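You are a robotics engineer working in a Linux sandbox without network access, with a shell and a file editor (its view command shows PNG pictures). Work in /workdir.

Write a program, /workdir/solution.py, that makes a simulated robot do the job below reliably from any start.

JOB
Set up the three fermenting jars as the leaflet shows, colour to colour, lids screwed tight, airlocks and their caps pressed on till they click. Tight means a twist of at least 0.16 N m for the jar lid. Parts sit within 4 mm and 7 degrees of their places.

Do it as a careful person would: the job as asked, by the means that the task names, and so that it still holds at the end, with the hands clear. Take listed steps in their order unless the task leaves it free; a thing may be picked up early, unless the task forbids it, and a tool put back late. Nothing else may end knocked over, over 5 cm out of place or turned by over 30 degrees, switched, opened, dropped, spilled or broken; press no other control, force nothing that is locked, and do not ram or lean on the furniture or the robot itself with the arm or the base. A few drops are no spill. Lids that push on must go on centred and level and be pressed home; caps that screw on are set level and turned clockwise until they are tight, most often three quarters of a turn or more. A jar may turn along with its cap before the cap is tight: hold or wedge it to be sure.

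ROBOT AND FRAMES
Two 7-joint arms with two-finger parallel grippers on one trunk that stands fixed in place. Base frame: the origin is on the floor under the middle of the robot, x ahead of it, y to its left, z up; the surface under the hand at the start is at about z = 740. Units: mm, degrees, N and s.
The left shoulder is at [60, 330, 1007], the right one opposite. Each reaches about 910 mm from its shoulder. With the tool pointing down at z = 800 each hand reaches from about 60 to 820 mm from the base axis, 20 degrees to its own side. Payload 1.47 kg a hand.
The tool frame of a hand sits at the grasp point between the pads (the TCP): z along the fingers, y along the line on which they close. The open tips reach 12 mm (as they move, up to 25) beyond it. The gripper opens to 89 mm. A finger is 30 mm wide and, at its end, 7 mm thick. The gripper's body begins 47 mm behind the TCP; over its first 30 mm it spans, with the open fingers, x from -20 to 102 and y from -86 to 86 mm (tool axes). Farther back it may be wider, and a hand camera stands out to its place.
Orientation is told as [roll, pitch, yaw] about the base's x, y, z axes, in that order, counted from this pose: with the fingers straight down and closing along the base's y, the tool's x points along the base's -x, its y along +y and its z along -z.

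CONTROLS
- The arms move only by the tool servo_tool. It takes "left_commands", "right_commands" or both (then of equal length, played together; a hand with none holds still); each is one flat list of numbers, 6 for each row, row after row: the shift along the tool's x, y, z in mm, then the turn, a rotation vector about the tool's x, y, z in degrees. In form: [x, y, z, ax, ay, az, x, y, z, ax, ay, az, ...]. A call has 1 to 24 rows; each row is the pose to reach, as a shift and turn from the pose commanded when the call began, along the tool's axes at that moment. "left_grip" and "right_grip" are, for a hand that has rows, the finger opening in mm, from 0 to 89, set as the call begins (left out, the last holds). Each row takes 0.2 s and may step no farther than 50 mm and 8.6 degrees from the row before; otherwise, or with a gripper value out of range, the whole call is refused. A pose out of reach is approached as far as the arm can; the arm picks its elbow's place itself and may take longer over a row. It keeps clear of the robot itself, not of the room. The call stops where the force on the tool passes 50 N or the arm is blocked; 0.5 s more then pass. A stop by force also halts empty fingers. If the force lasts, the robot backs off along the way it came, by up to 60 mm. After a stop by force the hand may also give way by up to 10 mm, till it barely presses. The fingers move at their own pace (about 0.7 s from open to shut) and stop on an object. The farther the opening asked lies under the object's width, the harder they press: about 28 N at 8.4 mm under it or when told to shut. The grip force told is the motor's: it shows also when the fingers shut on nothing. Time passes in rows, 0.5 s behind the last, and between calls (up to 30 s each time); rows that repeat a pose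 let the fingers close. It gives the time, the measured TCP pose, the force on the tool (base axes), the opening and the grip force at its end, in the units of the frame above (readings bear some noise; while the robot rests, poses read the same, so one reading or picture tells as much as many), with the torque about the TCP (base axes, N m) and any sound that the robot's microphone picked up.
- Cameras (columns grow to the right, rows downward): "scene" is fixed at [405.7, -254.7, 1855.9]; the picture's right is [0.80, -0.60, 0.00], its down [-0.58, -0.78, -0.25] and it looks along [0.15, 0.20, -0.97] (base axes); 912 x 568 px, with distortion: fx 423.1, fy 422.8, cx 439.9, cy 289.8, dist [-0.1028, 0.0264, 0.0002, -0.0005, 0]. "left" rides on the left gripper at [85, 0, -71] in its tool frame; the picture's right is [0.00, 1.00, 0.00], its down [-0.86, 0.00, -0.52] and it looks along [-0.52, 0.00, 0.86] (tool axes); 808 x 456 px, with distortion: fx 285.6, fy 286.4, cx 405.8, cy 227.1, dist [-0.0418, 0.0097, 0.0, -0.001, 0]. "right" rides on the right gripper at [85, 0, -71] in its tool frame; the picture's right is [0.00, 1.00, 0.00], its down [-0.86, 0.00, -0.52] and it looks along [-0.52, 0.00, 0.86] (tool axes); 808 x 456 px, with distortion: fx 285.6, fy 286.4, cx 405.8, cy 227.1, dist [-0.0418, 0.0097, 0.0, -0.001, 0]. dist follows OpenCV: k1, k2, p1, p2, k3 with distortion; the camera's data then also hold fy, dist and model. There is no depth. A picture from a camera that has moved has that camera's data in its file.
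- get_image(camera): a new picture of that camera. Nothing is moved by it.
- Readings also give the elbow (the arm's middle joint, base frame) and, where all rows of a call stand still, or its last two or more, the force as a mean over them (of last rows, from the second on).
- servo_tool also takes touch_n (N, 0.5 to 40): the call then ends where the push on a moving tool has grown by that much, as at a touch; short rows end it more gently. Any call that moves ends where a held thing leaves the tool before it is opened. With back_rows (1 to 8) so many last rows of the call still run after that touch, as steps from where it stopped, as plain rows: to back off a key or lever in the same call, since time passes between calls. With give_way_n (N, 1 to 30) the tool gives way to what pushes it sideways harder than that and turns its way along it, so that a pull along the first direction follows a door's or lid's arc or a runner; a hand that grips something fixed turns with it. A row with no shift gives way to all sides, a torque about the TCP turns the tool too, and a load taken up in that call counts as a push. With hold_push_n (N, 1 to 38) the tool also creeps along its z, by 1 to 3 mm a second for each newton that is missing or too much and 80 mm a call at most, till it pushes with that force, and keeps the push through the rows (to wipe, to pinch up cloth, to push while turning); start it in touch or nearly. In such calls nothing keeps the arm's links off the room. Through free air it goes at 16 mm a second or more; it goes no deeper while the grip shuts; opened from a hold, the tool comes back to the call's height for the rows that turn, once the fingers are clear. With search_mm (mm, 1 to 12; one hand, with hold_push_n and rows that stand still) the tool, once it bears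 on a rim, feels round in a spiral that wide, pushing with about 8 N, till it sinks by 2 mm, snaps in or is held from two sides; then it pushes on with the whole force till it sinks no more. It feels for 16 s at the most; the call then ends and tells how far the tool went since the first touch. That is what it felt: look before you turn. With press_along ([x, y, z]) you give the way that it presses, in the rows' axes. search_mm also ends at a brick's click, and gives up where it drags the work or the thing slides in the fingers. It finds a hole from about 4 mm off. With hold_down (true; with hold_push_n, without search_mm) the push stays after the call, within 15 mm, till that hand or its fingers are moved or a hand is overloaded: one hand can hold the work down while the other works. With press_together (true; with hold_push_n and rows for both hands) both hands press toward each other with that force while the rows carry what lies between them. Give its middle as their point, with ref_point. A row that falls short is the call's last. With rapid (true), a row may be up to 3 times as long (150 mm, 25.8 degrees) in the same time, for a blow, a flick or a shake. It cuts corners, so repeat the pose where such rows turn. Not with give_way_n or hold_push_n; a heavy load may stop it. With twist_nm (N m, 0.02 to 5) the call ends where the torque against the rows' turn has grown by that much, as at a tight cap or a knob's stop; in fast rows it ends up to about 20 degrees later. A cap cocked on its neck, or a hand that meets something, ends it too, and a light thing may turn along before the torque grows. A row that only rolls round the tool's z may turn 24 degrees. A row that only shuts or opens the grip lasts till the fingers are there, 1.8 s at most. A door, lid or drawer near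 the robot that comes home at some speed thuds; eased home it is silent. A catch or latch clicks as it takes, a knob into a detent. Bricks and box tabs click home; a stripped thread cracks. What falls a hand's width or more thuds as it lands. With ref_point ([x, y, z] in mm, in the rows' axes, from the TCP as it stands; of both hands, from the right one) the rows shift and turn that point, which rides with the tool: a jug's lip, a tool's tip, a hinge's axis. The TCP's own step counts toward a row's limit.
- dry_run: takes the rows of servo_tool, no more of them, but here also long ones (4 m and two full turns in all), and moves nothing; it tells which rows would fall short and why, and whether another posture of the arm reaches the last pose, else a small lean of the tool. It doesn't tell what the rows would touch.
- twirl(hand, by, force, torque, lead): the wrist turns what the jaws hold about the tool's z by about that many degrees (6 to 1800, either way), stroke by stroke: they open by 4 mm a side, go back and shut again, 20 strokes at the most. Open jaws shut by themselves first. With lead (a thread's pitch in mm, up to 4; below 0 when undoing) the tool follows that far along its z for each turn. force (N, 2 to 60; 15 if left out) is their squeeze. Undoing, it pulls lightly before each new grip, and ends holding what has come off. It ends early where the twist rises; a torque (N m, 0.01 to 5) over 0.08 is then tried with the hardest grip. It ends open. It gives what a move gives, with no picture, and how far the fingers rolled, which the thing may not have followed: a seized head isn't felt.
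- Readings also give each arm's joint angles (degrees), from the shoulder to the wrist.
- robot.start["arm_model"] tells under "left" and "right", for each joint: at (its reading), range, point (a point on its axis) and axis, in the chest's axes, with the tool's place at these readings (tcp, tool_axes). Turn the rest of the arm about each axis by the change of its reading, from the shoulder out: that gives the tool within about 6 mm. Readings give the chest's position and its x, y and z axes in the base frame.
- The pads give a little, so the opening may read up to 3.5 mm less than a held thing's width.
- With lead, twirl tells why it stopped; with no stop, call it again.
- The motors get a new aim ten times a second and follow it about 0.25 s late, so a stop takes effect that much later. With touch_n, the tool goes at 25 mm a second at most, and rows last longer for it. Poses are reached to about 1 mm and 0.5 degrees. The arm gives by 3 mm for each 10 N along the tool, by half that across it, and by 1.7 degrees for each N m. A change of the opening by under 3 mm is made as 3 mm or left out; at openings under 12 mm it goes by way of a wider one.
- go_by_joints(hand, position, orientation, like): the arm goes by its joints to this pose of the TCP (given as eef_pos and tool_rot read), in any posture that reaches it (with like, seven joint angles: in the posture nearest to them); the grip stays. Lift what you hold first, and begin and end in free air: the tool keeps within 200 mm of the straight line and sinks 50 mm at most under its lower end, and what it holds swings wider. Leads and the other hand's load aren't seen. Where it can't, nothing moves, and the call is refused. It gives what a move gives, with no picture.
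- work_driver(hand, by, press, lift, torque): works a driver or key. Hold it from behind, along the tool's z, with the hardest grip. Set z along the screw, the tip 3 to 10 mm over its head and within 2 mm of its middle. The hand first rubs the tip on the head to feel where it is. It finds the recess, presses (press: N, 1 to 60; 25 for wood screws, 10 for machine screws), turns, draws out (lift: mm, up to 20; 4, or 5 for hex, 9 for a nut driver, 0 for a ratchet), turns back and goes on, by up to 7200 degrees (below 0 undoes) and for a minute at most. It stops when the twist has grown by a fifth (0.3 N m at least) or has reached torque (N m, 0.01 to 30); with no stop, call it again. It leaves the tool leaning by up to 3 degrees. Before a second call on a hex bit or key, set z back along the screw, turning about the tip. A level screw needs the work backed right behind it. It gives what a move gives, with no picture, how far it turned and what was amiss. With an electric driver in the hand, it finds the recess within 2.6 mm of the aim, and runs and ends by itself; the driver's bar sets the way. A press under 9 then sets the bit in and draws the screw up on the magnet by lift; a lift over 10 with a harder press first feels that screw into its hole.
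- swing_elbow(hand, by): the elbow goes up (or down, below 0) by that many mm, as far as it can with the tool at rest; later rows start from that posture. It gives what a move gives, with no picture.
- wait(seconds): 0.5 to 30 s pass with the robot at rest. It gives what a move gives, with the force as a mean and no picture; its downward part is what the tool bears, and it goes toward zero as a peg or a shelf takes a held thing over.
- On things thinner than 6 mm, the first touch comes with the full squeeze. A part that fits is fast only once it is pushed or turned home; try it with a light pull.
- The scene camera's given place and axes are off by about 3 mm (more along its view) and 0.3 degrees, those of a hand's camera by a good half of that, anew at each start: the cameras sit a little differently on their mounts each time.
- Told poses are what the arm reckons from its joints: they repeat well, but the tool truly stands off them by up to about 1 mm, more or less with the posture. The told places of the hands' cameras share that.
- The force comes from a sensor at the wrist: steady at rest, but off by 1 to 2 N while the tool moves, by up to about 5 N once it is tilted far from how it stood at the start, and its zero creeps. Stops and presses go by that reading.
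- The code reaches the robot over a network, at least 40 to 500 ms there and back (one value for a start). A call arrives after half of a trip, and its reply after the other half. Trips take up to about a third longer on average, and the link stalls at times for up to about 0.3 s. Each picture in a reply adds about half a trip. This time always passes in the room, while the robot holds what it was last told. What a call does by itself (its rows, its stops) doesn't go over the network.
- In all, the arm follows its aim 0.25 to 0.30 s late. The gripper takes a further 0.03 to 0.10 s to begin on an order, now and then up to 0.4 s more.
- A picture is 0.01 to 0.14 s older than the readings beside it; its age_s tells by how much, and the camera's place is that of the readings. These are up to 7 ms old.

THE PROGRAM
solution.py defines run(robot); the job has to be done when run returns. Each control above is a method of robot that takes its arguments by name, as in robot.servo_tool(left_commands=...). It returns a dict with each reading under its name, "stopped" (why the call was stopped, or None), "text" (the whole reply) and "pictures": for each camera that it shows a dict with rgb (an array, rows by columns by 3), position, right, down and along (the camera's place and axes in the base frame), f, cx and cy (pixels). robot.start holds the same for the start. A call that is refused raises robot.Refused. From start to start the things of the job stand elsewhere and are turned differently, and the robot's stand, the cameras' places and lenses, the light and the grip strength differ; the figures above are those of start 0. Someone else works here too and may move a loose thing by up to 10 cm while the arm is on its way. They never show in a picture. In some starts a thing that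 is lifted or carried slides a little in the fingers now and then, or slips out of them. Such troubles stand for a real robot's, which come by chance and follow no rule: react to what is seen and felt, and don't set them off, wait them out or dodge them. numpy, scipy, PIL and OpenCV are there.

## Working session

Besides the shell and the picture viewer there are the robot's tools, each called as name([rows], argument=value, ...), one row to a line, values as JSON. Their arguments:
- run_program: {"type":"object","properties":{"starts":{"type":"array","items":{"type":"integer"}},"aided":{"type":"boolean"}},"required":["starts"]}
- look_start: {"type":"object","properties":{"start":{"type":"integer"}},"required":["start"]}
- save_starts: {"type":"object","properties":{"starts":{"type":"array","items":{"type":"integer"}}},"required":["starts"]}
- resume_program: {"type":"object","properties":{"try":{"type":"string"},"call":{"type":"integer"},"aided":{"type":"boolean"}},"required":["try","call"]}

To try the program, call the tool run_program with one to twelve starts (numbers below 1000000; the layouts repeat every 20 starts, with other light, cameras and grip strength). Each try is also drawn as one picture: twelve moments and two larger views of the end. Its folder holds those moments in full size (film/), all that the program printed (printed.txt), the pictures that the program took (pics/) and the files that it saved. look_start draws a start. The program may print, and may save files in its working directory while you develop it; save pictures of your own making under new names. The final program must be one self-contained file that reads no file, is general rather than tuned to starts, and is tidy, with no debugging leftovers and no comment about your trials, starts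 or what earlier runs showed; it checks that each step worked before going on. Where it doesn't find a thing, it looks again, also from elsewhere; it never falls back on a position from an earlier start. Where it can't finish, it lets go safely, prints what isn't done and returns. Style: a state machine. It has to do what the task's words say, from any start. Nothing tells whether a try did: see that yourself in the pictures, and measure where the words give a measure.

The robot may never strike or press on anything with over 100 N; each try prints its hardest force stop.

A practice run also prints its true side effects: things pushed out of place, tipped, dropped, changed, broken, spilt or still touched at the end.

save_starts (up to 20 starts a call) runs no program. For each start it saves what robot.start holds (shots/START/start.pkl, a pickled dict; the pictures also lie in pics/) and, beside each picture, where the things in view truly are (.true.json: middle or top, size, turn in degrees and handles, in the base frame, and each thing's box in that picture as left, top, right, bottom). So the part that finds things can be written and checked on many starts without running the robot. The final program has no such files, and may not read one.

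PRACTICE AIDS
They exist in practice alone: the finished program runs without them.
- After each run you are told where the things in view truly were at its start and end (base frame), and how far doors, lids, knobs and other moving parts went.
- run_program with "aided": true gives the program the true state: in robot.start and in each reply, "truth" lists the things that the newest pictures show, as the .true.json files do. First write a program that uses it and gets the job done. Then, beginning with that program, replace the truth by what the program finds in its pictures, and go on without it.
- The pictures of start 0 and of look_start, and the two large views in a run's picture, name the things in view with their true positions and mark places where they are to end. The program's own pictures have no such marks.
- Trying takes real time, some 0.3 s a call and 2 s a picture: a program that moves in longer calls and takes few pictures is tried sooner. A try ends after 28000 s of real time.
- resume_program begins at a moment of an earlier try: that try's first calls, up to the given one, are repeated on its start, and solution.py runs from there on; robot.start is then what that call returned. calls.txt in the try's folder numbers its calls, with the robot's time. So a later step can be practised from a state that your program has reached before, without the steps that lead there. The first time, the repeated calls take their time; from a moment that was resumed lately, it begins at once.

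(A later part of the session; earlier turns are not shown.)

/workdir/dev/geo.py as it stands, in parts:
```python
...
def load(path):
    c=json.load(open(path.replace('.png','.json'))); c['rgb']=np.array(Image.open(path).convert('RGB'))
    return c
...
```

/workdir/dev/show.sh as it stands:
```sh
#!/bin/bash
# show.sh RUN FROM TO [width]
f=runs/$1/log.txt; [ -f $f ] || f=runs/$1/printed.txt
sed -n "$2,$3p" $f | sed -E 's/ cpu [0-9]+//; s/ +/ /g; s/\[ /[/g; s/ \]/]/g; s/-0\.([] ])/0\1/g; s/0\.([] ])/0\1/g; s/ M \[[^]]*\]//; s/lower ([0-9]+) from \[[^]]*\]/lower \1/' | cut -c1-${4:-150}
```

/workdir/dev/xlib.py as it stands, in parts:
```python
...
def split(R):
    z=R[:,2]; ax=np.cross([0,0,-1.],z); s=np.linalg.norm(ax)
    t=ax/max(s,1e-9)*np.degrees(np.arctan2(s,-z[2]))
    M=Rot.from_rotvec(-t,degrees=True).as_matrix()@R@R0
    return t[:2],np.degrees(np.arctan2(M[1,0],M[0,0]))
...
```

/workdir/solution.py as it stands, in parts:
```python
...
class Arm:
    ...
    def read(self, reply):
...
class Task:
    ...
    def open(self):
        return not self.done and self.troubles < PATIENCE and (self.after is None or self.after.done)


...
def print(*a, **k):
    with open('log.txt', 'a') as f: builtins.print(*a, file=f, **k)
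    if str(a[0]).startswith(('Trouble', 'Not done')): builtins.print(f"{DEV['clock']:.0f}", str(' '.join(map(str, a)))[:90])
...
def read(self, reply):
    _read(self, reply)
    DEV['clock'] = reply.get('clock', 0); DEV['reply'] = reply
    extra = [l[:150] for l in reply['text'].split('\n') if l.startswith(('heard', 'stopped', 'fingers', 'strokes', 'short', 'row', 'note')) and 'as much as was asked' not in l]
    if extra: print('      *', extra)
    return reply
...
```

```bash
cd /workdir; n=$(grep -n " drag " runs/027_start216/log.txt | head -1 | cut -d: -f1); dev/show.sh 027_start216 $((n-5)) $((n+16)) 160; grep -c "snap\b.*\]$" runs/027_start216/log.txt; grep -h "heard\|fingers rolled" runs/027_start216/log.txt | cut -c1-120
```

```text
 seek green lid [937. 430] 0.59
 525 search l [937.5 430.5 960] yaw -53 lean 52 o 88.9 j [3, 72, -29, 34, 40, 27, 105]
 525 make_way l [937.5 430.5 960] yaw -53 lean 52 o 88.9 j [3, 72, -29, 34, 40, 27, 105]
 lower 3 to [0.4 -0.2 6.] touch True F [0.9 -0.3 1.4] o 1.0
 elbow [16. 82. -41. 58. 15. -6. 35.] -> [9. 78. -38. 54. -41. -2. 83.]
 548 drag l [903.5 418.6 852.4] yaw -157 lean 61 o 10.1 j [9, 68, -33, 60, -42, -1, 77]
 elbow [9. 68. -33. 60 -42. -1. 77.] -> [9. 68. -33. 60 -42. -1. 77.]
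 straighten [9. 68. -33. 60 -42. -1. 77.] -> l [480.1 280.4 1069.7] yaw -180 lean 0 o 10.1 j [1, -11, 5, 112, 1, 79, 6]
 seek green lid [913. 426.] 0.61
 572 search l [937.1 430.4 959.6] yaw -53 lean 52 o 88.9 j [2, 70, -25, 35, 35, 26, 107]
== 572 green lid at [912.8 425.5 751.3] -> cabbage jar: left w 52 cost 3.8 leans [45, 45] psi [-27, -82]
 x23 measure green lid True 0.53 moved [0.3 0.1 0] [0 0 0]
 579 approach l [904.2 428.2 833.8] yaw 165 lean 45 o 65.5 j [-15, 71, 15, 47, 18, 24, -44]
 lower 5 to [1. 0.1 0] touch False F [0.2 0 0.4] o 65.5
 586 grasp l [905.6 428. 768.9] yaw 165 lean 45 o 50.4 j [-14, 81, 16, 38, 17, 22, -46]
 594 carry l [587.9 57.6 869.9] yaw 88 lean 45 o 50.4 j [-28, 37, 50, 110, 28, 38, -100]
 x24 in hand green lid [-0.1 0.1 -0.1 0 0.4 0] score 0.58
 x24 measure cabbage jar False 0.03 moved [0 0 0] [0 0 0]
 lower 5 to [0.5 0.4 14.3] touch True part-goal [0.4 0.4 5.3] F [0.3 0.1 1.] o 50.4
 599 seat l [586.7 59.1 850.3] yaw 88 lean 45 o 50.4 j [-27, 39, 49, 110, 27, 36, -101]
 x25 measure green lid True 0.53 moved [0.1 0.5 0] [0 0 0]
 lower 5 to [-0.1 -0.4 0.5] touch False F [0.5 0.1 0.8] o 59.8
8
      * ['fingers rolled: 452.0', 'strokes: 5', 'stopped: the twist at the wrist rose to the torque asked for']
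      * ['fingers rolled: 442.0', 'strokes: 5', 'stopped: the twist at the wrist rose to the torque asked for']
      * ['fingers rolled: 447.0', 'strokes: 5', 'stopped: the twist at the wrist rose to the torque asked for']
      * ['heard: snap']
      * ['heard: snap']
      * ['heard: snap']
      * ['heard: snap']
      * ['heard: snap']
      * ['heard: snap']
```

```bash
cd /workdir; cp -r src /tmp/src_028; ./build.sh; grep -n -i -E "DEV\b|debug|pickle|open\(|truth|trial run|start [0-9]|SKIP|TODO|print\(" solution.py | cut -c1-150; awk 'length($0)>110{print FNR": "length($0)}' solution.py; python3 - <<'E'
import ast,re
s=open('/workdir/solution.py').read(); t=ast.parse(s)
names={n.name for n in ast.walk(t) if isinstance(n,(ast.FunctionDef,ast.ClassDef))}|{x.id for n in t.body if isinstance(n,ast.Assign) for tg in n.targets for x in ast.walk(tg) if isinstance(x,ast.Name)}
print('unused:',[n for n in names if len(re.findall(r'\b'+n+r'\b',s))<2])
E
md5sum solution.py; tail -32 src/f_plan.py
```

```text
2187 solution.py
1743:    def open(self):
1784:                print("Trouble:", trouble)
2181:                print(f"Not done: the {task.parts[0].name} for the {task.support.name}.")
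2183:                print(f"Not done: the {task.part.name} is on, but was not heard to click.")
unused: []
067a4d60ca4d0468721b408dff77ec21  solution.py
                break
        for other, frame in zip(near, poses):
            other.pose = frame
        return found

    def set_aside(self, part, fitting):
        if part.fallen:
            return self.right(part, fitting)
        start = self.options(part, part.pose, fitting.grips)
        return next(self.set_downs(part, part.shape.rest, fitting.grips, start), None)

    def drag_shift(self, part):
        """The shift that draws a part into easy reach, away from other things and toward the stand."""
        points, shifts = apply(part.pose, part.shape.points), np.array(dots(DRAG, 0, 24))
        far = np.min([norm(part.middle + shifts - arm.linkage.shoulder) for arm in self.arms], 0)
        room = sum(self.world.clearance(points + share * shifts[:, None], part) for share in (1 / 3, 1))
        room -= 0.1 * norm(part.middle + shifts - self.world.stand.middle) + 2 * far.clip(EASY_REACH)
        return shifts[room.argmax()]

    def drag(self, part, shift):
        """Fingertips that draw a part along: on its top or, if that is too far, on its nearer side."""
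        points, tips = apply(part.pose, part.shape.points), grips(2, 0, aside=15)
        top = points[points[:, 2] > points[:, 2].max() - 1.5].mean(0)
        for ahead in np.arange(-5, 0.85 * np.max((points - top) @ unit(shift)), 2.5):
            plumb = top + ahead * unit(shift) - UP * np.arange(-2, 30, 0.5)[:, None]
            for place in plumb[part.distance(plumb) < 0.1][:1]:
                frames = (upright(place + by, heading(shift)) for by in (0, shift))
                start, end = (self.options(part, frame, tips, 0, 20) for frame in frames)
                choice = self.choose(start._replace(costs=start.costs + end.costs))
                if choice and part.distance(apply(choice.frames[0], hand_points(2)) + UP).min() > 0:
                    return choice
        return None
```

run_program(starts=[302,303,306,311,314,315,317,319,316,313,318,308])

```text
start 302: the program ran to its end; ended at 2729 s after 1021 calls; force stops 0; side effects: wj bell cabbage on the floor; picture: runs/028_start302/film.png
truly, at the start (base frame, mm): jar stand middle [581.0, -142.0, 755.0], turned -91.0 degrees; cabbage jar middle [716.0, 230.0, 778.0], turned -1.0 degrees; pickling weight middle [759.0, -90.0, 752.0], turned -83.0 degrees; airlock bell middle [473.0, -585.0, 755.0], turned 157.0 degrees; beetroot jar middle [631.0, 306.0, 778.0], turned -159.0 degrees; pickling weight middle [533.0, 342.0, 752.0], turned 145.0 degrees; airlock bell middle [490.0, -214.0, 755.0], turned 138.0 degrees; carrot jar middle [640.0, 142.0, 778.0], turned 5.0 degrees; pickling weight middle [897.0, 235.0, 752.0], turned -1.0 degrees; airlock bell middle [703.0, -157.0, 755.0], turned 10.0 degrees; wooden tamper middle [465.0, -347.0, 799.0], turned 83.0 degrees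; date slate middle [780.0, -23.0, 770.0], turned -50.0 degrees; jar lid middle [740.0, 144.0, 751.0], turned 57.0 degrees; airlock cup middle [381.0, -299.0, 757.0], turned -98.0 degrees; airlock cap middle [533.0, -481.0, 746.0], turned -143.0 degrees; jar lid middle [673.0, 51.0, 751.0], turned -177.0 degrees
truly, at the end (base frame, mm): jar stand middle [581.0, -141.0, 755.0], turned -92.0 degrees; cabbage jar middle [590.0, -65.0, 790.0], turned -2.0 degrees; airlock bell middle [78.0, -676.0, 10.0], turned 100.0 degrees; beetroot jar middle [586.0, -141.0, 790.0], turned 87.0 degrees; carrot jar middle [584.0, -218.0, 790.0], turned 89.0 degrees; pickling weight middle [585.0, -220.0, 812.0], turned -61.0 degrees; wooden tamper middle [581.0, -279.0, 810.0], turned 13.0 degrees; date slate middle [592.0, -5.0, 782.0], turned -92.0 degrees; jar lid middle [590.0, -65.0, 828.0], turned -75.0 degrees; airlock cup middle [590.0, -65.0, 865.0], turned -69.0 degrees; airlock cap middle [590.0, -65.0, 898.0], turned -100.0 degrees; jar lid middle [586.0, -141.0, 828.0], turned -177.0 degrees; airlock cup middle [586.0, -141.0, 865.0], turned 111.0 degrees; airlock cap middle [586.0, -141.0, 898.0], turned -106.0 degrees; jar lid middle [584.0, -218.0, 827.0], turned 60.0 degrees; airlock cup middle [584.0, -218.0, 865.0], turned -73.0 degrees
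Trouble: the purple airlock, or something beside it, has been moved
Trouble: the right arm did not get there (stopped in row 10 (right hand): the held thing left the tool; the commanded pose is now the measured one)
Trouble: the right arm did not get there (stopped in row 6 (right hand): the held thing left the tool; the commanded pose is now the measured one)
Trouble: the bell does not sit in its place
Trouble: no hand gets at the bell
Trouble: the bell does not sit in its place
Trouble: no hand gets at the bell
Trouble: no hand gets at the bell
Trouble: no hand gets at the bell
Trouble: the bell does not sit in its place
Trouble: no hand gets at the bell
Trouble: no hand gets at the bell
Trouble: no hand gets at the bell
Trouble: no hand gets at the bell
Trouble: the bell does not sit in its place
Trouble: no hand gets at the bell
Trouble: no hand gets at the bell
Trouble: no hand gets at the bell
Trouble: no hand gets at the bell
Trouble: the bell does not sit in its place
Trouble: no hand gets at the bell
Trouble: the bell does not sit in its place
Trouble: no hand gets at the bell
Trouble: no hand gets at the bell
Trouble: no hand gets at the bell
Trouble: no hand gets at the bell
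Not done: the bell for the orange airlock.
Not done: the orange cap for the orange airlock.

start 303: the program ran to its end; ended at 1118 s after 476 calls; force stops 0; side effects: none; picture: runs/028_start303/film.png
truly, at the start (base frame, mm): jar stand middle [595.0, 102.0, 755.0], turned -91.0 degrees; cabbage jar middle [590.0, 363.0, 778.0], turned 169.0 degrees; pickling weight middle [341.0, 147.0, 752.0], turned 16.0 degrees; airlock bell middle [796.0, -105.0, 755.0], turned 119.0 degrees; beetroot jar middle [693.0, 238.0, 778.0], turned -99.0 degrees; pickling weight middle [701.0, 404.0, 752.0], turned 75.0 degrees; airlock bell middle [671.0, -562.0, 755.0], turned 164.0 degrees; carrot jar middle [792.0, 361.0, 778.0], turned 8.0 degrees; pickling weight middle [692.0, 317.0, 752.0], turned 178.0 degrees; airlock bell middle [628.0, -323.0, 755.0], turned -136.0 degrees; wooden tamper middle [717.0, -97.0, 799.0], turned -8.0 degrees; date slate middle [655.0, -142.0, 770.0], turned -55.0 degrees; jar lid middle [561.0, 440.0, 751.0], turned -180.0 degrees; airlock cup middle [423.0, -279.0, 757.0], turned 88.0 degrees; airlock cap middle [806.0, -307.0, 746.0], turned -97.0 degrees; jar lid middle [755.0, 154.0, 751.0], turned 12.0 degrees
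truly, at the end (base frame, mm): jar stand middle [595.0, 102.0, 755.0], turned -91.0 degrees; cabbage jar middle [603.0, 178.0, 790.0], turned 178.0 degrees; beetroot jar middle [600.0, 101.0, 790.0], turned 178.0 degrees; carrot jar middle [599.0, 27.0, 790.0], turned -91.0 degrees; wooden tamper middle [597.0, -34.0, 811.0], turned 96.0 degrees; date slate middle [605.0, 241.0, 782.0], turned 89.0 degrees; jar lid middle [603.0, 178.0, 827.0], turned 13.0 degrees; airlock cup middle [603.0, 178.0, 865.0], turned -86.0 degrees; airlock cap middle [603.0, 178.0, 898.0], turned -24.0 degrees; jar lid middle [600.0, 101.0, 828.0], turned 175.0 degrees; airlock cup middle [600.0, 101.0, 865.0], turned -158.0 degrees; airlock cap middle [600.0, 101.0, 898.0], turned 43.0 degrees; jar lid middle [599.0, 27.0, 827.0], turned -123.0 degrees; airlock cup middle [599.0, 27.0, 865.0], turned -96.0 degrees; airlock cap middle [599.0, 27.0, 898.0], turned 87.0 degrees; drying block middle [696.0, -378.0, 748.0], turned -94.0 degrees
Trouble: the right arm did not get there (stopped in row 7 (right hand): the held thing left the tool; the commanded pose is now the measured one)
Trouble: the slate does not go in

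start 306: the program ran to its end; ended at 972 s after 398 calls; force stops 0; side effects: none; picture: runs/028_start306/film.png
truly, at the start (base frame, mm): jar stand middle [475.0, -140.0, 755.0], turned 161.0 degrees; cabbage jar middle [721.0, 193.0, 778.0], turned -113.0 degrees; pickling weight middle [797.0, 33.0, 752.0], turned -17.0 degrees; airlock bell middle [666.0, -472.0, 755.0], turned -42.0 degrees; beetroot jar middle [733.0, 362.0, 778.0], turned 91.0 degrees; pickling weight middle [910.0, 252.0, 752.0], turned -175.0 degrees; airlock bell middle [650.0, -414.0, 755.0], turned 60.0 degrees; carrot jar middle [470.0, 10.0, 778.0], turned 72.0 degrees; pickling weight middle [407.0, 83.0, 752.0], turned -176.0 degrees; airlock bell middle [466.0, -302.0, 755.0], turned 160.0 degrees; wooden tamper middle [699.0, 33.0, 799.0], turned 129.0 degrees; date slate middle [718.0, -209.0, 770.0], turned -112.0 degrees; jar lid middle [628.0, 311.0, 751.0], turned 15.0 degrees; airlock cup middle [440.0, -423.0, 757.0], turned 63.0 degrees; airlock cap middle [621.0, -317.0, 746.0], turned 163.0 degrees; jar lid middle [638.0, 114.0, 751.0], turned 13.0 degrees
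truly, at the end (base frame, mm): jar stand middle [476.0, -140.0, 755.0], turned 160.0 degrees; cabbage jar middle [546.0, -170.0, 790.0], turned -108.0 degrees; pickling weight middle [472.0, -143.0, 812.0], turned -76.0 degrees; beetroot jar middle [474.0, -143.0, 790.0], turned 71.0 degrees; pickling weight middle [402.0, -121.0, 812.0], turned 52.0 degrees; carrot jar middle [402.0, -118.0, 790.0], turned -18.0 degrees; pickling weight middle [548.0, -172.0, 812.0], turned 150.0 degrees; wooden tamper middle [345.0, -99.0, 811.0], turned 79.0 degrees; date slate middle [605.0, -190.0, 782.0], turned -20.0 degrees; jar lid middle [546.0, -170.0, 828.0], turned -114.0 degrees; airlock cup middle [546.0, -170.0, 865.0], turned -57.0 degrees; airlock cap middle [546.0, -170.0, 898.0], turned -179.0 degrees; jar lid middle [474.0, -143.0, 828.0], turned -108.0 degrees; airlock cup middle [474.0, -143.0, 865.0], turned 147.0 degrees; airlock cap middle [474.0, -143.0, 898.0], turned 162.0 degrees; jar lid middle [402.0, -118.0, 827.0], turned 169.0 degrees
Trouble: the right arm did not get there (stopped in row 10 (right hand): the held thing left the tool; the commanded pose is now the measured one)

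start 311: the program ran to its end; ended at 918 s after 402 calls; force stops 0; side effects: none; picture: runs/028_start311/film.png
truly, at the start (base frame, mm): jar stand middle [499.0, -185.0, 755.0], turned 2.0 degrees; cabbage jar middle [411.0, 54.0, 778.0], turned -11.0 degrees; pickling weight middle [710.0, -47.0, 752.0], turned 26.0 degrees; airlock bell middle [454.0, -416.0, 755.0], turned 54.0 degrees; beetroot jar middle [781.0, 364.0, 778.0], turned 169.0 degrees; pickling weight middle [401.0, 222.0, 752.0], turned 172.0 degrees; airlock bell middle [852.0, -177.0, 755.0], turned -114.0 degrees; carrot jar middle [824.0, 123.0, 778.0], turned -132.0 degrees; pickling weight middle [517.0, 255.0, 752.0], turned -115.0 degrees; airlock bell middle [553.0, -292.0, 755.0], turned 156.0 degrees; wooden tamper middle [635.0, -84.0, 799.0], turned 12.0 degrees; date slate middle [765.0, -165.0, 770.0], turned -54.0 degrees; jar lid middle [677.0, 24.0, 751.0], turned 78.0 degrees; airlock cup middle [579.0, -416.0, 757.0], turned 134.0 degrees; airlock cap middle [756.0, -241.0, 746.0], turned -32.0 degrees; jar lid middle [472.0, -42.0, 751.0], turned -49.0 degrees
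truly, at the end (base frame, mm): jar stand middle [499.0, -184.0, 755.0], turned 1.0 degrees; cabbage jar middle [423.0, -180.0, 790.0], turned -89.0 degrees; pickling weight middle [576.0, -175.0, 812.0], turned 50.0 degrees; airlock bell middle [499.0, -178.0, 878.0], turned 93.0 degrees; beetroot jar middle [499.0, -178.0, 790.0], turned -178.0 degrees; pickling weight middle [425.0, -181.0, 812.0], turned 136.0 degrees; carrot jar middle [575.0, -177.0, 790.0], turned -89.0 degrees; pickling weight middle [502.0, -177.0, 812.0], turned -142.0 degrees; airlock bell middle [574.0, -177.0, 878.0], turned 148.0 degrees; wooden tamper middle [635.0, -177.0, 811.0], turned -10.0 degrees; date slate middle [362.0, -181.0, 782.0], turned 1.0 degrees; jar lid middle [423.0, -180.0, 828.0], turned -15.0 degrees; airlock cup middle [423.0, -180.0, 865.0], turned 134.0 degrees; airlock cap middle [423.0, -180.0, 898.0], turned -62.0 degrees; jar lid middle [499.0, -178.0, 828.0], turned -157.0 degrees; airlock cup middle [499.0, -178.0, 865.0], turned 96.0 degrees
Trouble: the fingers missed the weight
Trouble: the weight, or something beside it, has been moved

start 314: the program ran to its end; ended at 854 s after 382 calls; force stops 0; side effects: none; picture: runs/028_start314/film.png
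truly, at the start (base frame, mm): jar stand middle [590.0, 0.0, 755.0], turned -90.0 degrees; cabbage jar middle [835.0, 263.0, 778.0], turned 82.0 degrees; pickling weight middle [694.0, -53.0, 752.0], turned 103.0 degrees; airlock bell middle [654.0, -414.0, 755.0], turned -56.0 degrees; beetroot jar middle [651.0, 355.0, 778.0], turned 99.0 degrees; pickling weight middle [552.0, 292.0, 752.0], turned -59.0 degrees; airlock bell middle [632.0, -300.0, 755.0], turned 75.0 degrees; carrot jar middle [778.0, 421.0, 778.0], turned 16.0 degrees; pickling weight middle [754.0, 322.0, 752.0], turned -170.0 degrees; airlock bell middle [412.0, -354.0, 755.0], turned -106.0 degrees; wooden tamper middle [463.0, -56.0, 799.0], turned -5.0 degrees; date slate middle [642.0, 257.0, 770.0], turned 177.0 degrees; jar lid middle [668.0, 452.0, 751.0], turned -157.0 degrees; airlock cup middle [743.0, -162.0, 757.0], turned 32.0 degrees; airlock cap middle [534.0, -364.0, 746.0], turned 24.0 degrees; jar lid middle [460.0, 34.0, 751.0], turned 61.0 degrees
truly, at the end (base frame, mm): jar stand middle [590.0, 0.0, 755.0], turned -90.0 degrees; cabbage jar middle [595.0, 77.0, 790.0], turned 0.0 degrees; beetroot jar middle [596.0, 1.0, 790.0], turned 0.0 degrees; carrot jar middle [596.0, -76.0, 790.0], turned -90.0 degrees; pickling weight middle [597.0, -74.0, 812.0], turned 141.0 degrees; wooden tamper middle [596.0, -137.0, 811.0], turned -126.0 degrees; date slate middle [595.0, 138.0, 782.0], turned -90.0 degrees; jar lid middle [595.0, 77.0, 828.0], turned 42.0 degrees; airlock cup middle [595.0, 77.0, 865.0], turned 171.0 degrees; airlock cap middle [595.0, 77.0, 898.0], turned 68.0 degrees; airlock cup middle [596.0, 1.0, 865.0], turned -134.0 degrees; airlock cap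 middle [596.0, 1.0, 898.0], turned -46.0 degrees; jar lid middle [596.0, -76.0, 828.0], turned -90.0 degrees; airlock cup middle [596.0, -76.0, 865.0], turned -54.0 degrees; airlock cap middle [596.0, -76.0, 898.0], turned -143.0 degrees; drying block middle [715.0, -321.0, 748.0], turned -91.0 degrees
Trouble: the beetroot jar, or something beside it, has been moved

start 315: the program ran to its end; ended at 957 s after 411 calls; force stops 0; side effects: none; picture: runs/028_start315/film.png
truly, at the start (base frame, mm): jar stand middle [590.0, -88.0, 755.0], turned -90.0 degrees; cabbage jar middle [676.0, 335.0, 778.0], turned 167.0 degrees; pickling weight middle [729.0, 170.0, 752.0], turned 24.0 degrees; airlock bell middle [464.0, -122.0, 755.0], turned -81.0 degrees; beetroot jar middle [547.0, 206.0, 778.0], turned 172.0 degrees; pickling weight middle [594.0, 133.0, 752.0], turned -115.0 degrees; airlock bell middle [863.0, -345.0, 755.0], turned 156.0 degrees; carrot jar middle [430.0, 329.0, 778.0], turned -11.0 degrees; pickling weight middle [635.0, 236.0, 752.0], turned 136.0 degrees; airlock bell middle [617.0, -372.0, 755.0], turned 53.0 degrees; wooden tamper middle [719.0, -182.0, 799.0], turned -133.0 degrees; date slate middle [697.0, 95.0, 770.0], turned -94.0 degrees; jar lid middle [809.0, 401.0, 751.0], turned -97.0 degrees; airlock cup middle [634.0, -580.0, 757.0], turned 16.0 degrees; airlock cap middle [442.0, -326.0, 746.0], turned 27.0 degrees; jar lid middle [426.0, 32.0, 751.0], turned 55.0 degrees
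truly, at the end (base frame, mm): jar stand middle [590.0, -88.0, 755.0], turned -90.0 degrees; cabbage jar middle [596.0, -11.0, 790.0], turned 90.0 degrees; beetroot jar middle [596.0, -87.0, 790.0], turned 89.0 degrees; pickling weight middle [596.0, -167.0, 812.0], turned -176.0 degrees; carrot jar middle [595.0, -164.0, 790.0], turned 89.0 degrees; pickling weight middle [596.0, -90.0, 812.0], turned 91.0 degrees; wooden tamper middle [594.0, -224.0, 811.0], turned 137.0 degrees; date slate middle [596.0, 51.0, 782.0], turned -90.0 degrees; jar lid middle [596.0, -11.0, 828.0], turned 74.0 degrees; airlock cup middle [596.0, -11.0, 865.0], turned -62.0 degrees; airlock cap middle [596.0, -11.0, 898.0], turned 55.0 degrees; jar lid middle [596.0, -87.0, 827.0], turned -43.0 degrees; airlock cup middle [596.0, -87.0, 865.0], turned -45.0 degrees; airlock cap middle [596.0, -87.0, 898.0], turned -18.0 degrees; jar lid middle [595.0, -164.0, 828.0], turned -135.0 degrees; airlock cup middle [595.0, -164.0, 865.0], turned -42.0 degrees
Trouble: the purple airlock, or something beside it, has been moved

start 317: the program ran to its end; ended at 974 s after 382 calls; force stops 0; side effects: none; picture: runs/028_start317/film.png
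truly, at the start (base frame, mm): jar stand middle [599.0, -79.0, 755.0], turned -83.0 degrees; cabbage jar middle [530.0, 266.0, 778.0], turned 172.0 degrees; pickling weight middle [810.0, 221.0, 752.0], turned -65.0 degrees; airlock bell middle [811.0, -64.0, 755.0], turned -109.0 degrees; beetroot jar middle [613.0, 366.0, 778.0], turned -41.0 degrees; pickling weight middle [646.0, 130.0, 752.0], turned 98.0 degrees; airlock bell middle [496.0, -211.0, 755.0], turned -159.0 degrees; carrot jar middle [748.0, 82.0, 778.0], turned 87.0 degrees; pickling weight middle [571.0, 138.0, 752.0], turned 96.0 degrees; airlock bell middle [558.0, -295.0, 755.0], turned 108.0 degrees; wooden tamper middle [475.0, 27.0, 799.0], turned 136.0 degrees; date slate middle [706.0, -1.0, 770.0], turned -108.0 degrees; jar lid middle [722.0, 302.0, 751.0], turned 148.0 degrees; airlock cup middle [424.0, -126.0, 757.0], turned -19.0 degrees; airlock cap middle [855.0, -339.0, 746.0], turned -100.0 degrees; jar lid middle [456.0, 180.0, 751.0], turned -166.0 degrees
truly, at the end (base frame, mm): jar stand middle [600.0, -79.0, 755.0], turned -83.0 degrees; cabbage jar middle [595.0, -2.0, 790.0], turned 97.0 degrees; beetroot jar middle [605.0, -78.0, 790.0], turned -83.0 degrees; pickling weight middle [605.0, -77.0, 812.0], turned 13.0 degrees; airlock bell middle [604.0, -78.0, 878.0], turned -130.0 degrees; carrot jar middle [615.0, -155.0, 790.0], turned 7.0 degrees; pickling weight middle [616.0, -154.0, 812.0], turned 27.0 degrees; airlock bell middle [614.0, -154.0, 878.0], turned 88.0 degrees; wooden tamper middle [621.0, -213.0, 811.0], turned 31.0 degrees; date slate middle [588.0, 59.0, 782.0], turned 97.0 degrees; jar lid middle [595.0, -2.0, 828.0], turned 8.0 degrees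; airlock cup middle [595.0, -2.0, 865.0], turned 142.0 degrees; airlock cap middle [595.0, -2.0, 898.0], turned -41.0 degrees; jar lid middle [605.0, -78.0, 828.0], turned 79.0 degrees; jar lid middle [615.0, -155.0, 827.0], turned 114.0 degrees; airlock cup middle [615.0, -155.0, 865.0], turned -82.0 degrees
Trouble: the fingers missed the purple cap
Trouble: the purple cap, or something beside it, has been moved

start 319: the program ran to its end; ended at 951 s after 413 calls; force stops 0; side effects: none; picture: runs/028_start319/film.png
truly, at the start (base frame, mm): jar stand middle [645.0, 65.0, 755.0], turned -4.0 degrees; cabbage jar middle [790.0, 370.0, 778.0], turned 76.0 degrees; pickling weight middle [683.0, 437.0, 752.0], turned 177.0 degrees; airlock bell middle [806.0, -281.0, 755.0], turned -134.0 degrees; beetroot jar middle [719.0, 261.0, 778.0], turned -17.0 degrees; pickling weight middle [653.0, 519.0, 752.0], turned 10.0 degrees; airlock bell middle [585.0, -50.0, 755.0], turned 128.0 degrees; carrot jar middle [606.0, 393.0, 778.0], turned -27.0 degrees; pickling weight middle [558.0, 190.0, 752.0], turned -28.0 degrees; airlock bell middle [522.0, -27.0, 755.0], turned -162.0 degrees; wooden tamper middle [485.0, -119.0, 799.0], turned 14.0 degrees; date slate middle [506.0, 312.0, 770.0], turned -49.0 degrees; jar lid middle [583.0, 292.0, 751.0], turned -54.0 degrees; airlock cup middle [558.0, -155.0, 757.0], turned 177.0 degrees; airlock cap middle [416.0, -145.0, 746.0], turned 131.0 degrees; jar lid middle [917.0, 382.0, 751.0], turned -141.0 degrees
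truly, at the end (base frame, mm): jar stand middle [645.0, 66.0, 755.0], turned -6.0 degrees; cabbage jar middle [571.0, 79.0, 790.0], turned 84.0 degrees; beetroot jar middle [646.0, 71.0, 790.0], turned -6.0 degrees; carrot jar middle [721.0, 62.0, 790.0], turned -95.0 degrees; wooden tamper middle [780.0, 55.0, 811.0], turned 14.0 degrees; date slate middle [509.0, 86.0, 782.0], turned -6.0 degrees; jar lid middle [571.0, 79.0, 827.0], turned -164.0 degrees; airlock cup middle [571.0, 79.0, 865.0], turned 97.0 degrees; airlock cap middle [571.0, 79.0, 898.0], turned 116.0 degrees; jar lid middle [646.0, 71.0, 828.0], turned 141.0 degrees; airlock cup middle [646.0, 71.0, 865.0], turned -104.0 degrees; airlock cap middle [646.0, 71.0, 898.0], turned 2.0 degrees; jar lid middle [721.0, 62.0, 828.0], turned -33.0 degrees; airlock cup middle [721.0, 62.0, 865.0], turned 104.0 degrees; airlock cap middle [721.0, 62.0, 898.0], turned 147.0 degrees; drying block middle [725.0, -255.0, 748.0], turned -90.0 degrees

start 316: the program ran to its end; ended at 1018 s after 393 calls; force stops 0; side effects: none; picture: runs/028_start316/film.png
truly, at the start (base frame, mm): jar stand middle [578.0, -25.0, 755.0], turned -92.0 degrees; cabbage jar middle [781.0, 193.0, 778.0], turned 57.0 degrees; pickling weight middle [710.0, 340.0, 752.0], turned -134.0 degrees; airlock bell middle [585.0, -341.0, 755.0], turned 144.0 degrees; beetroot jar middle [597.0, 320.0, 778.0], turned -160.0 degrees; pickling weight middle [513.0, 432.0, 752.0], turned -50.0 degrees; airlock bell middle [812.0, -67.0, 755.0], turned -92.0 degrees; carrot jar middle [688.0, 256.0, 778.0], turned -159.0 degrees; pickling weight middle [448.0, 75.0, 752.0], turned 156.0 degrees; airlock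 bell middle [478.0, -304.0, 755.0], turned 173.0 degrees; wooden tamper middle [595.0, 207.0, 799.0], turned 138.0 degrees; date slate middle [440.0, 255.0, 770.0], turned -14.0 degrees; jar lid middle [885.0, 378.0, 751.0], turned 122.0 degrees; airlock cup middle [706.0, -84.0, 757.0], turned -152.0 degrees; airlock cap middle [401.0, -350.0, 746.0], turned 173.0 degrees; jar lid middle [723.0, 94.0, 751.0], turned 96.0 degrees
truly, at the end (base frame, mm): jar stand middle [578.0, -25.0, 755.0], turned -93.0 degrees; cabbage jar middle [588.0, 51.0, 790.0], turned -2.0 degrees; pickling weight middle [588.0, 51.0, 812.0], turned -147.0 degrees; beetroot jar middle [583.0, -25.0, 790.0], turned 87.0 degrees; pickling weight middle [581.0, -23.0, 812.0], turned -80.0 degrees; carrot jar middle [581.0, -102.0, 790.0], turned 87.0 degrees; pickling weight middle [581.0, -104.0, 812.0], turned 124.0 degrees; wooden tamper middle [577.0, -162.0, 811.0], turned 14.0 degrees; date slate middle [590.0, 112.0, 782.0], turned 87.0 degrees; jar lid middle [588.0, 51.0, 827.0], turned -68.0 degrees; airlock cup middle [588.0, 51.0, 865.0], turned 66.0 degrees; airlock cap middle [588.0, 51.0, 898.0], turned 117.0 degrees; jar lid middle [583.0, -25.0, 827.0], turned -35.0 degrees; airlock cup middle [583.0, -25.0, 865.0], turned -55.0 degrees; airlock cap middle [583.0, -25.0, 898.0], turned -100.0 degrees; jar lid middle [581.0, -102.0, 828.0], turned 25.0 degrees

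start 313: the program ran to its end; ended at 842 s after 365 calls; force stops 0; side effects: none; picture: runs/028_start313/film.png
truly, at the start (base frame, mm): jar stand middle [517.0, -60.0, 755.0], turned -2.0 degrees; cabbage jar middle [567.0, 61.0, 778.0], turned -13.0 degrees; pickling weight middle [666.0, 52.0, 752.0], turned -172.0 degrees; airlock bell middle [604.0, -363.0, 755.0], turned 116.0 degrees; beetroot jar middle [702.0, 401.0, 778.0], turned 176.0 degrees; pickling weight middle [926.0, 237.0, 752.0], turned 82.0 degrees; airlock bell middle [796.0, -273.0, 755.0], turned 8.0 degrees; carrot jar middle [585.0, 265.0, 778.0], turned -72.0 degrees; pickling weight middle [427.0, 62.0, 752.0], turned 6.0 degrees; airlock bell middle [573.0, -155.0, 755.0], turned 148.0 degrees; wooden tamper middle [708.0, -233.0, 799.0], turned 33.0 degrees; date slate middle [510.0, -173.0, 770.0], turned 95.0 degrees; jar lid middle [342.0, 187.0, 751.0], turned -89.0 degrees; airlock cup middle [839.0, -449.0, 757.0], turned -39.0 degrees; airlock cap middle [492.0, -295.0, 746.0], turned 3.0 degrees; jar lid middle [459.0, 175.0, 751.0], turned -101.0 degrees
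truly, at the end (base frame, mm): jar stand middle [517.0, -60.0, 755.0], turned -2.0 degrees; cabbage jar middle [442.0, -52.0, 790.0], turned -1.0 degrees; pickling weight middle [597.0, -58.0, 812.0], turned -178.0 degrees; beetroot jar middle [519.0, -54.0, 790.0], turned 178.0 degrees; pickling weight middle [441.0, -53.0, 812.0], turned 1.0 degrees; carrot jar middle [594.0, -58.0, 790.0], turned -91.0 degrees; pickling weight middle [521.0, -53.0, 812.0], turned -7.0 degrees; wooden tamper middle [654.0, -62.0, 811.0], turned 25.0 degrees; date slate middle [379.0, -49.0, 782.0], turned -3.0 degrees; jar lid middle [442.0, -52.0, 828.0], turned -142.0 degrees; airlock cup middle [442.0, -52.0, 865.0], turned -85.0 degrees; airlock cap middle [442.0, -52.0, 898.0], turned 31.0 degrees; jar lid middle [519.0, -54.0, 828.0], turned 163.0 degrees; airlock cup middle [519.0, -54.0, 865.0], turned -92.0 degrees; airlock cap middle [519.0, -54.0, 898.0], turned 102.0 degrees; jar lid middle [594.0, -58.0, 828.0], turned -119.0 degrees
Trouble: the weight has slid in the fingers

start 318: the program ran to its end; ended at 889 s after 379 calls; force stops 0; side effects: none; picture: runs/028_start318/film.png
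truly, at the start (base frame, mm): jar stand middle [569.0, 68.0, 755.0], turned -91.0 degrees; cabbage jar middle [638.0, 346.0, 778.0], turned 93.0 degrees; pickling weight middle [548.0, 566.0, 752.0], turned -101.0 degrees; airlock bell middle [479.0, 92.0, 755.0], turned -150.0 degrees; beetroot jar middle [707.0, 477.0, 778.0], turned -175.0 degrees; pickling weight middle [687.0, 266.0, 752.0], turned 35.0 degrees; airlock bell middle [560.0, -159.0, 755.0], turned 99.0 degrees; carrot jar middle [778.0, 90.0, 778.0], turned 114.0 degrees; pickling weight middle [914.0, 398.0, 752.0], turned -3.0 degrees; airlock bell middle [530.0, -283.0, 755.0], turned -43.0 degrees; wooden tamper middle [657.0, 83.0, 799.0], turned -15.0 degrees; date slate middle [661.0, 8.0, 770.0], turned -121.0 degrees; jar lid middle [426.0, 174.0, 751.0], turned 161.0 degrees; airlock cup middle [409.0, -31.0, 757.0], turned 105.0 degrees; airlock cap middle [619.0, -182.0, 746.0], turned -145.0 degrees; jar lid middle [724.0, 345.0, 751.0], turned 78.0 degrees
truly, at the end (base frame, mm): jar stand middle [569.0, 68.0, 755.0], turned -91.0 degrees; cabbage jar middle [576.0, 144.0, 790.0], turned 90.0 degrees; beetroot jar middle [575.0, 69.0, 790.0], turned -1.0 degrees; carrot jar middle [574.0, -9.0, 790.0], turned -1.0 degrees; pickling weight middle [572.0, -8.0, 812.0], turned -75.0 degrees; wooden tamper middle [571.0, -68.0, 811.0], turned -91.0 degrees; date slate middle [577.0, 207.0, 782.0], turned -92.0 degrees; jar lid middle [576.0, 144.0, 828.0], turned 62.0 degrees; airlock cup middle [576.0, 144.0, 865.0], turned -65.0 degrees; airlock cap middle [576.0, 144.0, 898.0], turned 157.0 degrees; jar lid middle [575.0, 69.0, 828.0], turned -67.0 degrees; airlock cup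 middle [575.0, 69.0, 865.0], turned -63.0 degrees; airlock cap middle [575.0, 69.0, 898.0], turned 10.0 degrees; jar lid middle [574.0, -9.0, 828.0], turned 89.0 degrees; airlock cup middle [574.0, -9.0, 865.0], turned -62.0 degrees; airlock cap middle [574.0, -9.0, 898.0], turned -108.0 degrees

start 308: the program ran to its end; ended at 1123 s after 420 calls; force stops 0; side effects: none; picture: runs/028_start308/film.png
truly, at the start (base frame, mm): jar stand middle [533.0, -67.0, 755.0], turned -94.0 degrees; cabbage jar middle [738.0, -47.0, 778.0], turned 35.0 degrees; pickling weight middle [681.0, 57.0, 752.0], turned -29.0 degrees; airlock bell middle [744.0, -191.0, 755.0], turned -54.0 degrees; beetroot jar middle [610.0, 171.0, 778.0], turned -69.0 degrees; pickling weight middle [539.0, 278.0, 752.0], turned 57.0 degrees; airlock bell middle [745.0, -115.0, 755.0], turned 156.0 degrees; carrot jar middle [664.0, 447.0, 778.0], turned -20.0 degrees; pickling weight middle [470.0, 198.0, 752.0], turned -139.0 degrees; airlock bell middle [640.0, -392.0, 755.0], turned -151.0 degrees; wooden tamper middle [431.0, -169.0, 799.0], turned 116.0 degrees; date slate middle [737.0, 249.0, 770.0], turned -91.0 degrees; jar lid middle [625.0, 267.0, 751.0], turned -112.0 degrees; airlock cup middle [655.0, -170.0, 757.0], turned -81.0 degrees; airlock cap middle [841.0, -472.0, 746.0], turned -99.0 degrees; jar lid middle [876.0, 260.0, 751.0], turned 167.0 degrees
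truly, at the end (base frame, mm): jar stand middle [534.0, -67.0, 755.0], turned -94.0 degrees; cabbage jar middle [543.0, 8.0, 790.0], turned 86.0 degrees; beetroot jar middle [539.0, -67.0, 790.0], turned 176.0 degrees; pickling weight middle [539.0, -65.0, 812.0], turned 20.0 degrees; carrot jar middle [534.0, -143.0, 790.0], turned -94.0 degrees; pickling weight middle [531.0, -144.0, 812.0], turned 180.0 degrees; wooden tamper middle [528.0, -204.0, 811.0], turned -30.0 degrees; date slate middle [550.0, 71.0, 782.0], turned -94.0 degrees; jar lid middle [543.0, 8.0, 827.0], turned 78.0 degrees; airlock cup middle [543.0, 8.0, 865.0], turned -50.0 degrees; airlock cap middle [543.0, 8.0, 898.0], turned 32.0 degrees; jar lid middle [539.0, -67.0, 827.0], turned -2.0 degrees; airlock cup middle [539.0, -67.0, 865.0], turned -161.0 degrees; airlock cap middle [539.0, -67.0, 898.0], turned -48.0 degrees; jar lid middle [534.0, -143.0, 827.0], turned 66.0 degrees; airlock cup middle [534.0, -143.0, 865.0], turned -42.0 degrees
Trouble: the green airlock does not go in
Trouble: the green cap does not go in
```

```bash
cd /workdir; md5sum solution.py runs/028_start302/solution.py; ls runs/028_start302 runs/028_start302/film; ls runs/028_start303/pics | wc -l; ls runs/028_start303/pics | tail -8; tail -3 runs/028_start303/calls.txt; for s in 303 306 311 314 315 317 319 316 313 318 308; do echo -n "$s notdone=$(grep -c 'Not done' runs/028_start$s/printed.txt) twirls=$(grep -c twirl runs/028_start$s/calls.txt); "; done
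```

```text
067a4d60ca4d0468721b408dff77ec21  solution.py
067a4d60ca4d0468721b408dff77ec21  runs/028_start302/solution.py
runs/028_start302:
calls.txt
film
film.png
pics
printed.txt
solution.py

runs/028_start302/film:
00_0s.png
01_48s.png
02_126s.png
03_214s.png
04_339s.png
05_617s.png
06_990s.png
07_1223s.png
08_1513s.png
09_1866s.png
10_2303s.png
11_2729s.png
210
516_right.json
516_right.png
520_right.json
520_right.png
522_right.json
522_right.png
524_right.json
524_right.png
474 1110.6 s get_image
475 1116.3 s servo_tool
476 1117.7 s servo_tool
303 notdone=0 twirls=3; 306 notdone=0 twirls=3; 311 notdone=0 twirls=3; 314 notdone=0 twirls=3; 315 notdone=0 twirls=3; 317 notdone=0 twirls=3; 319 notdone=0 twirls=3; 316 notdone=0 twirls=3; 313 notdone=0 twirls=3; 318 notdone=0 twirls=3; 308 notdone=0 twirls=3; 
```

View /workdir/runs/028_start302/film.png

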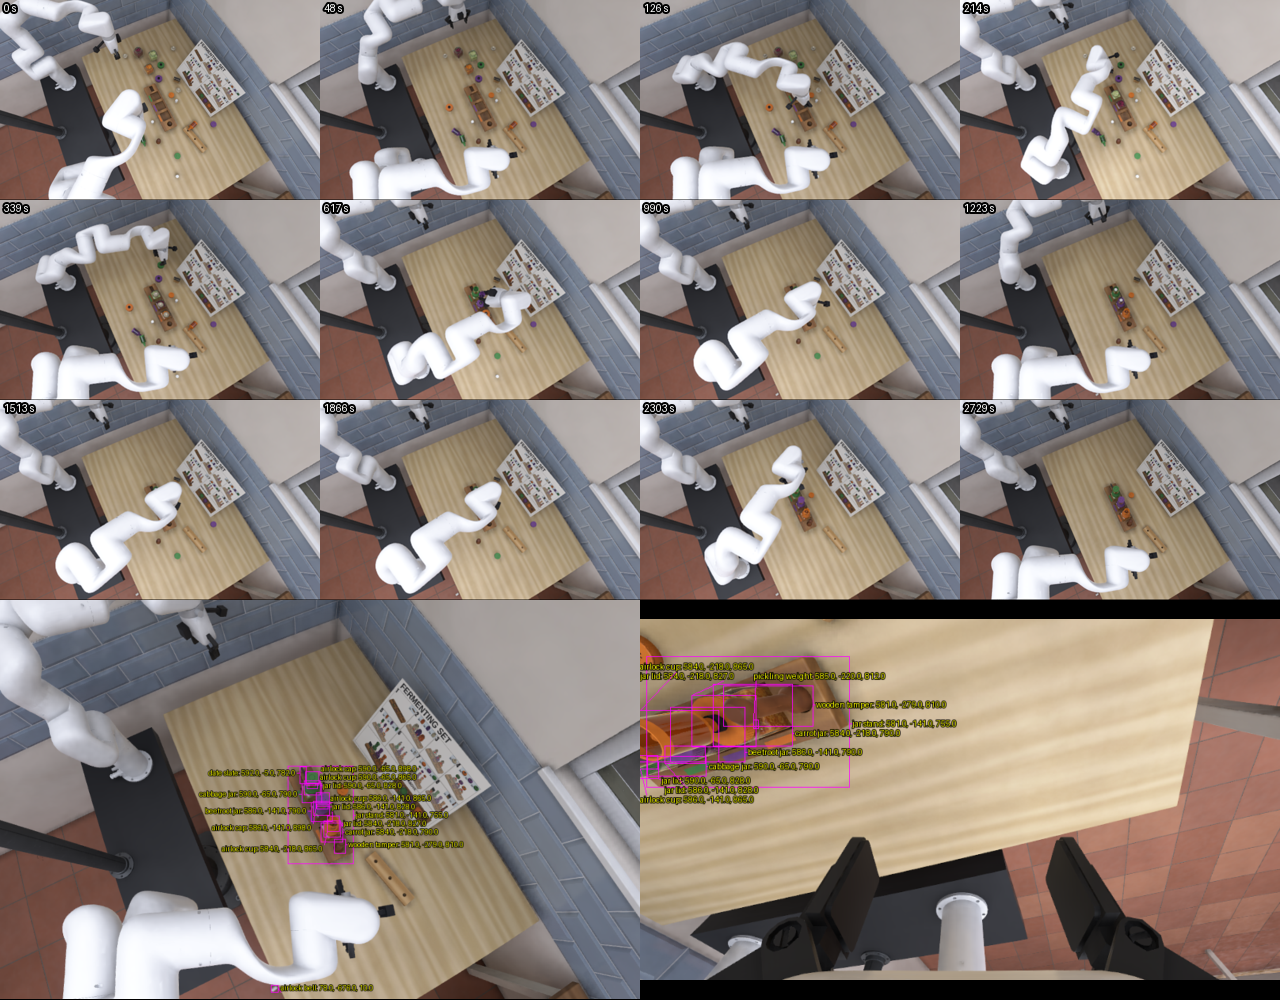

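```bash
cd /workdir; cat > /tmp/final.py <<'E'
import glob,json,sys,numpy as np,cv2
from PIL import Image
S={303:(595,102),306:(476,-140),311:(499,-184),314:(590,0),315:(590,-88),317:(600,-79),319:(645,66),316:(578,-25),313:(517,-60),318:(569,68),308:(534,-67)}
def crop(f,c,w=150,h=78,s=3.4):
    j=json.load(open(f[:-3]+'json')); im=np.array(Image.open(f).convert('RGB'))
    d=np.array([*c,835.])-j['position']; z=d@j['along']
    u,v=j['cx']+j['f']*(d@j['right'])/z, j['cy']+j['f']*(d@j['down'])/z
    return im,u,v,np.array(j['position'])
ims=[]
for s,c in S.items():
    best=None
    for f in sorted(glob.glob(f'runs/028_start{s}/pics/*.png'),key=lambda f:int(f.split('/')[-1].split('_')[0]))[-3:]:
        im,u,v,p=crop(f,c)
        axis=np.array([0,1.]) if s not in (306,311,319,313) else np.array([1.,0])
        side=abs((p[:2]-c)@axis)
        if best is None or side<best[0]: best=(side,im,u,v)
    _,im,u,v=best
    M=np.float32([[1.45,0,265-1.45*u],[0,1.45,165-1.45*v]])
    o=cv2.warpAffine(im,M,(530,330),flags=cv2.INTER_CUBIC); cv2.putText(o,str(s),(6,24),0,0.8,(255,255,255),2); ims.append(o)
ims.append(np.zeros_like(ims[0]))
Image.fromarray(np.vstack([np.hstack(ims[i:i+3]) for i in range(0,12,3)])).save('/tmp/final_028.png')
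E
python3 /tmp/final.py
```

```text
(no output)
```

View /tmp/final_028.png

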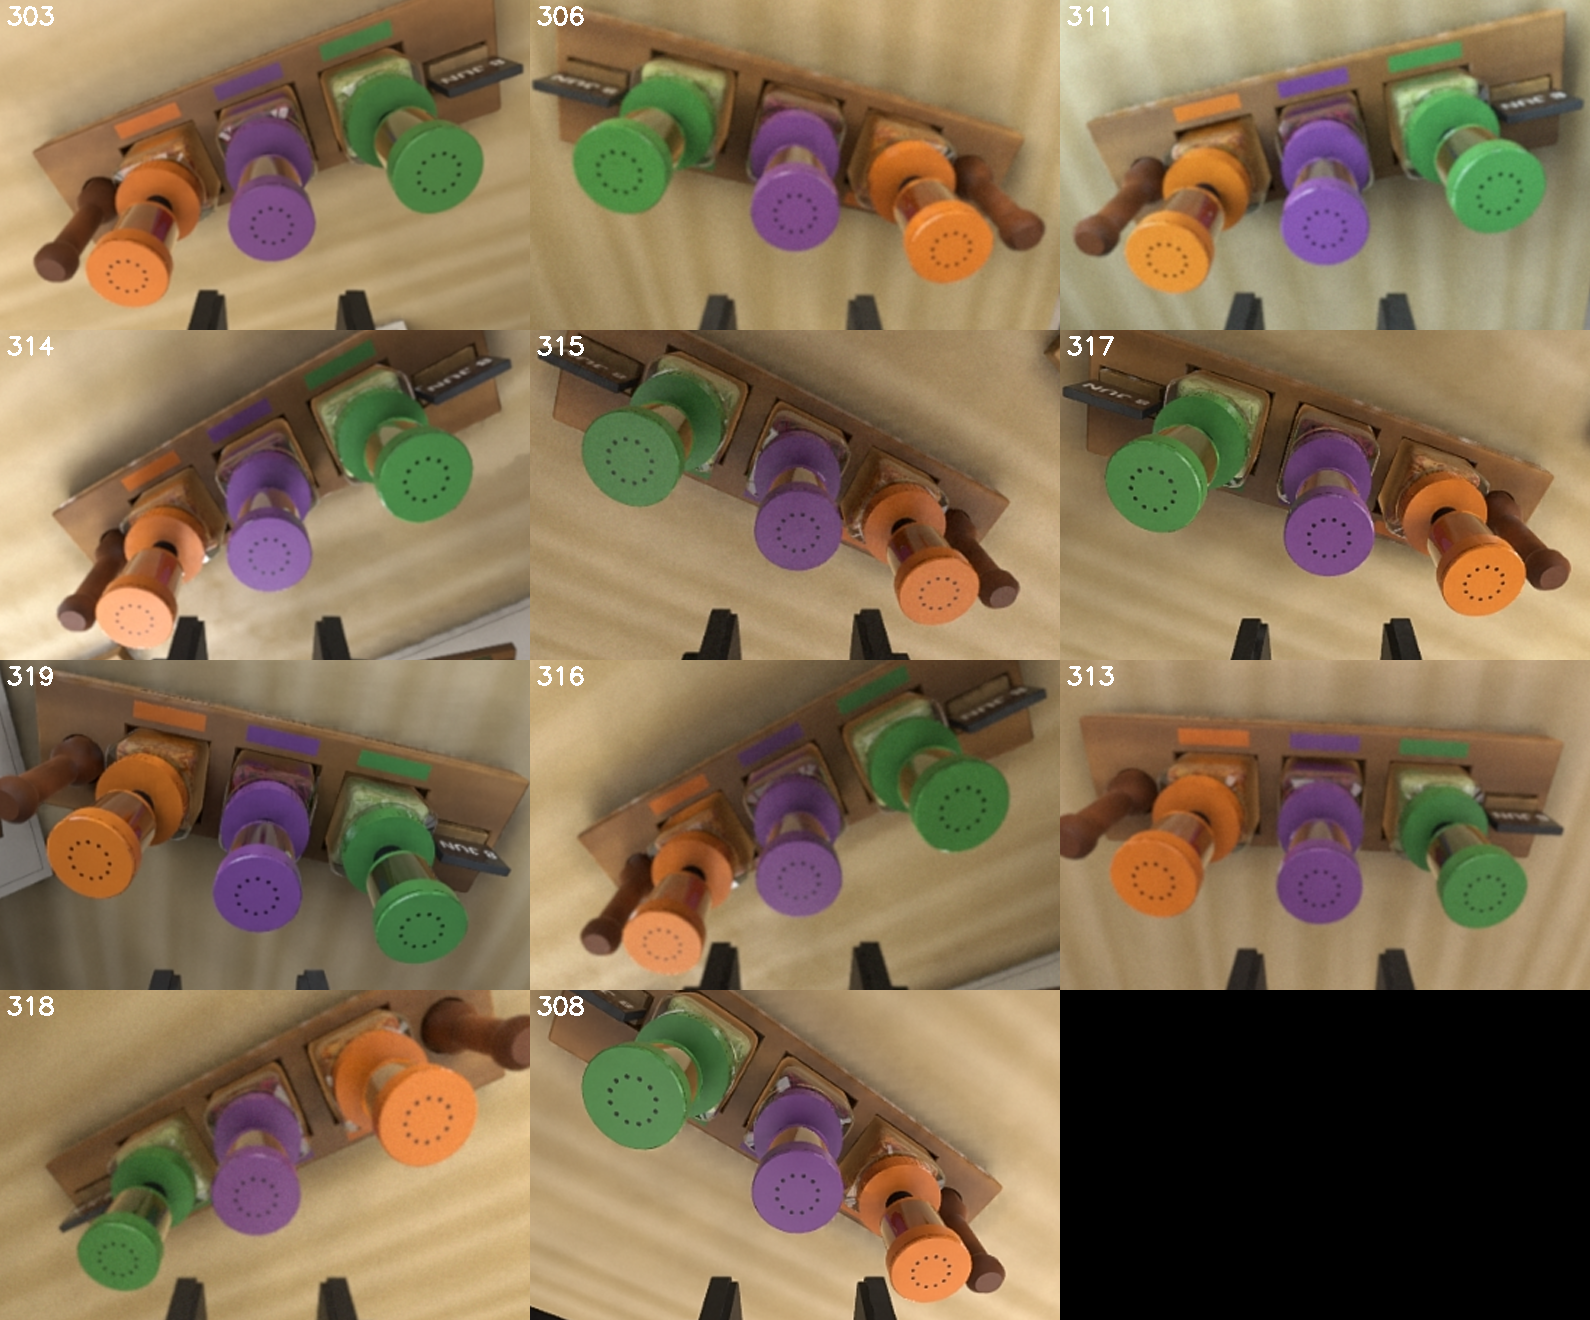

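```bash
cd /workdir; python3 - <<'E'
import glob,numpy as np,cv2
from PIL import Image
ims=[]
for s in (303,306,311,314,315,317,319,316,313,318,308):
    im=np.array(Image.open(sorted(glob.glob(f'runs/028_start{s}/film/11_*.png'))[0]).convert('RGB'))
    im=cv2.resize(im,(660,411),interpolation=cv2.INTER_AREA); cv2.putText(im,str(s),(6,24),0,0.8,(255,255,0),2); ims.append(im)
ims.append(np.zeros_like(ims[0]))
Image.fromarray(np.vstack([np.hstack(ims[i:i+3]) for i in range(0,12,3)])).save('/tmp/ends_028.png')
E
```

```text
(no output)
```

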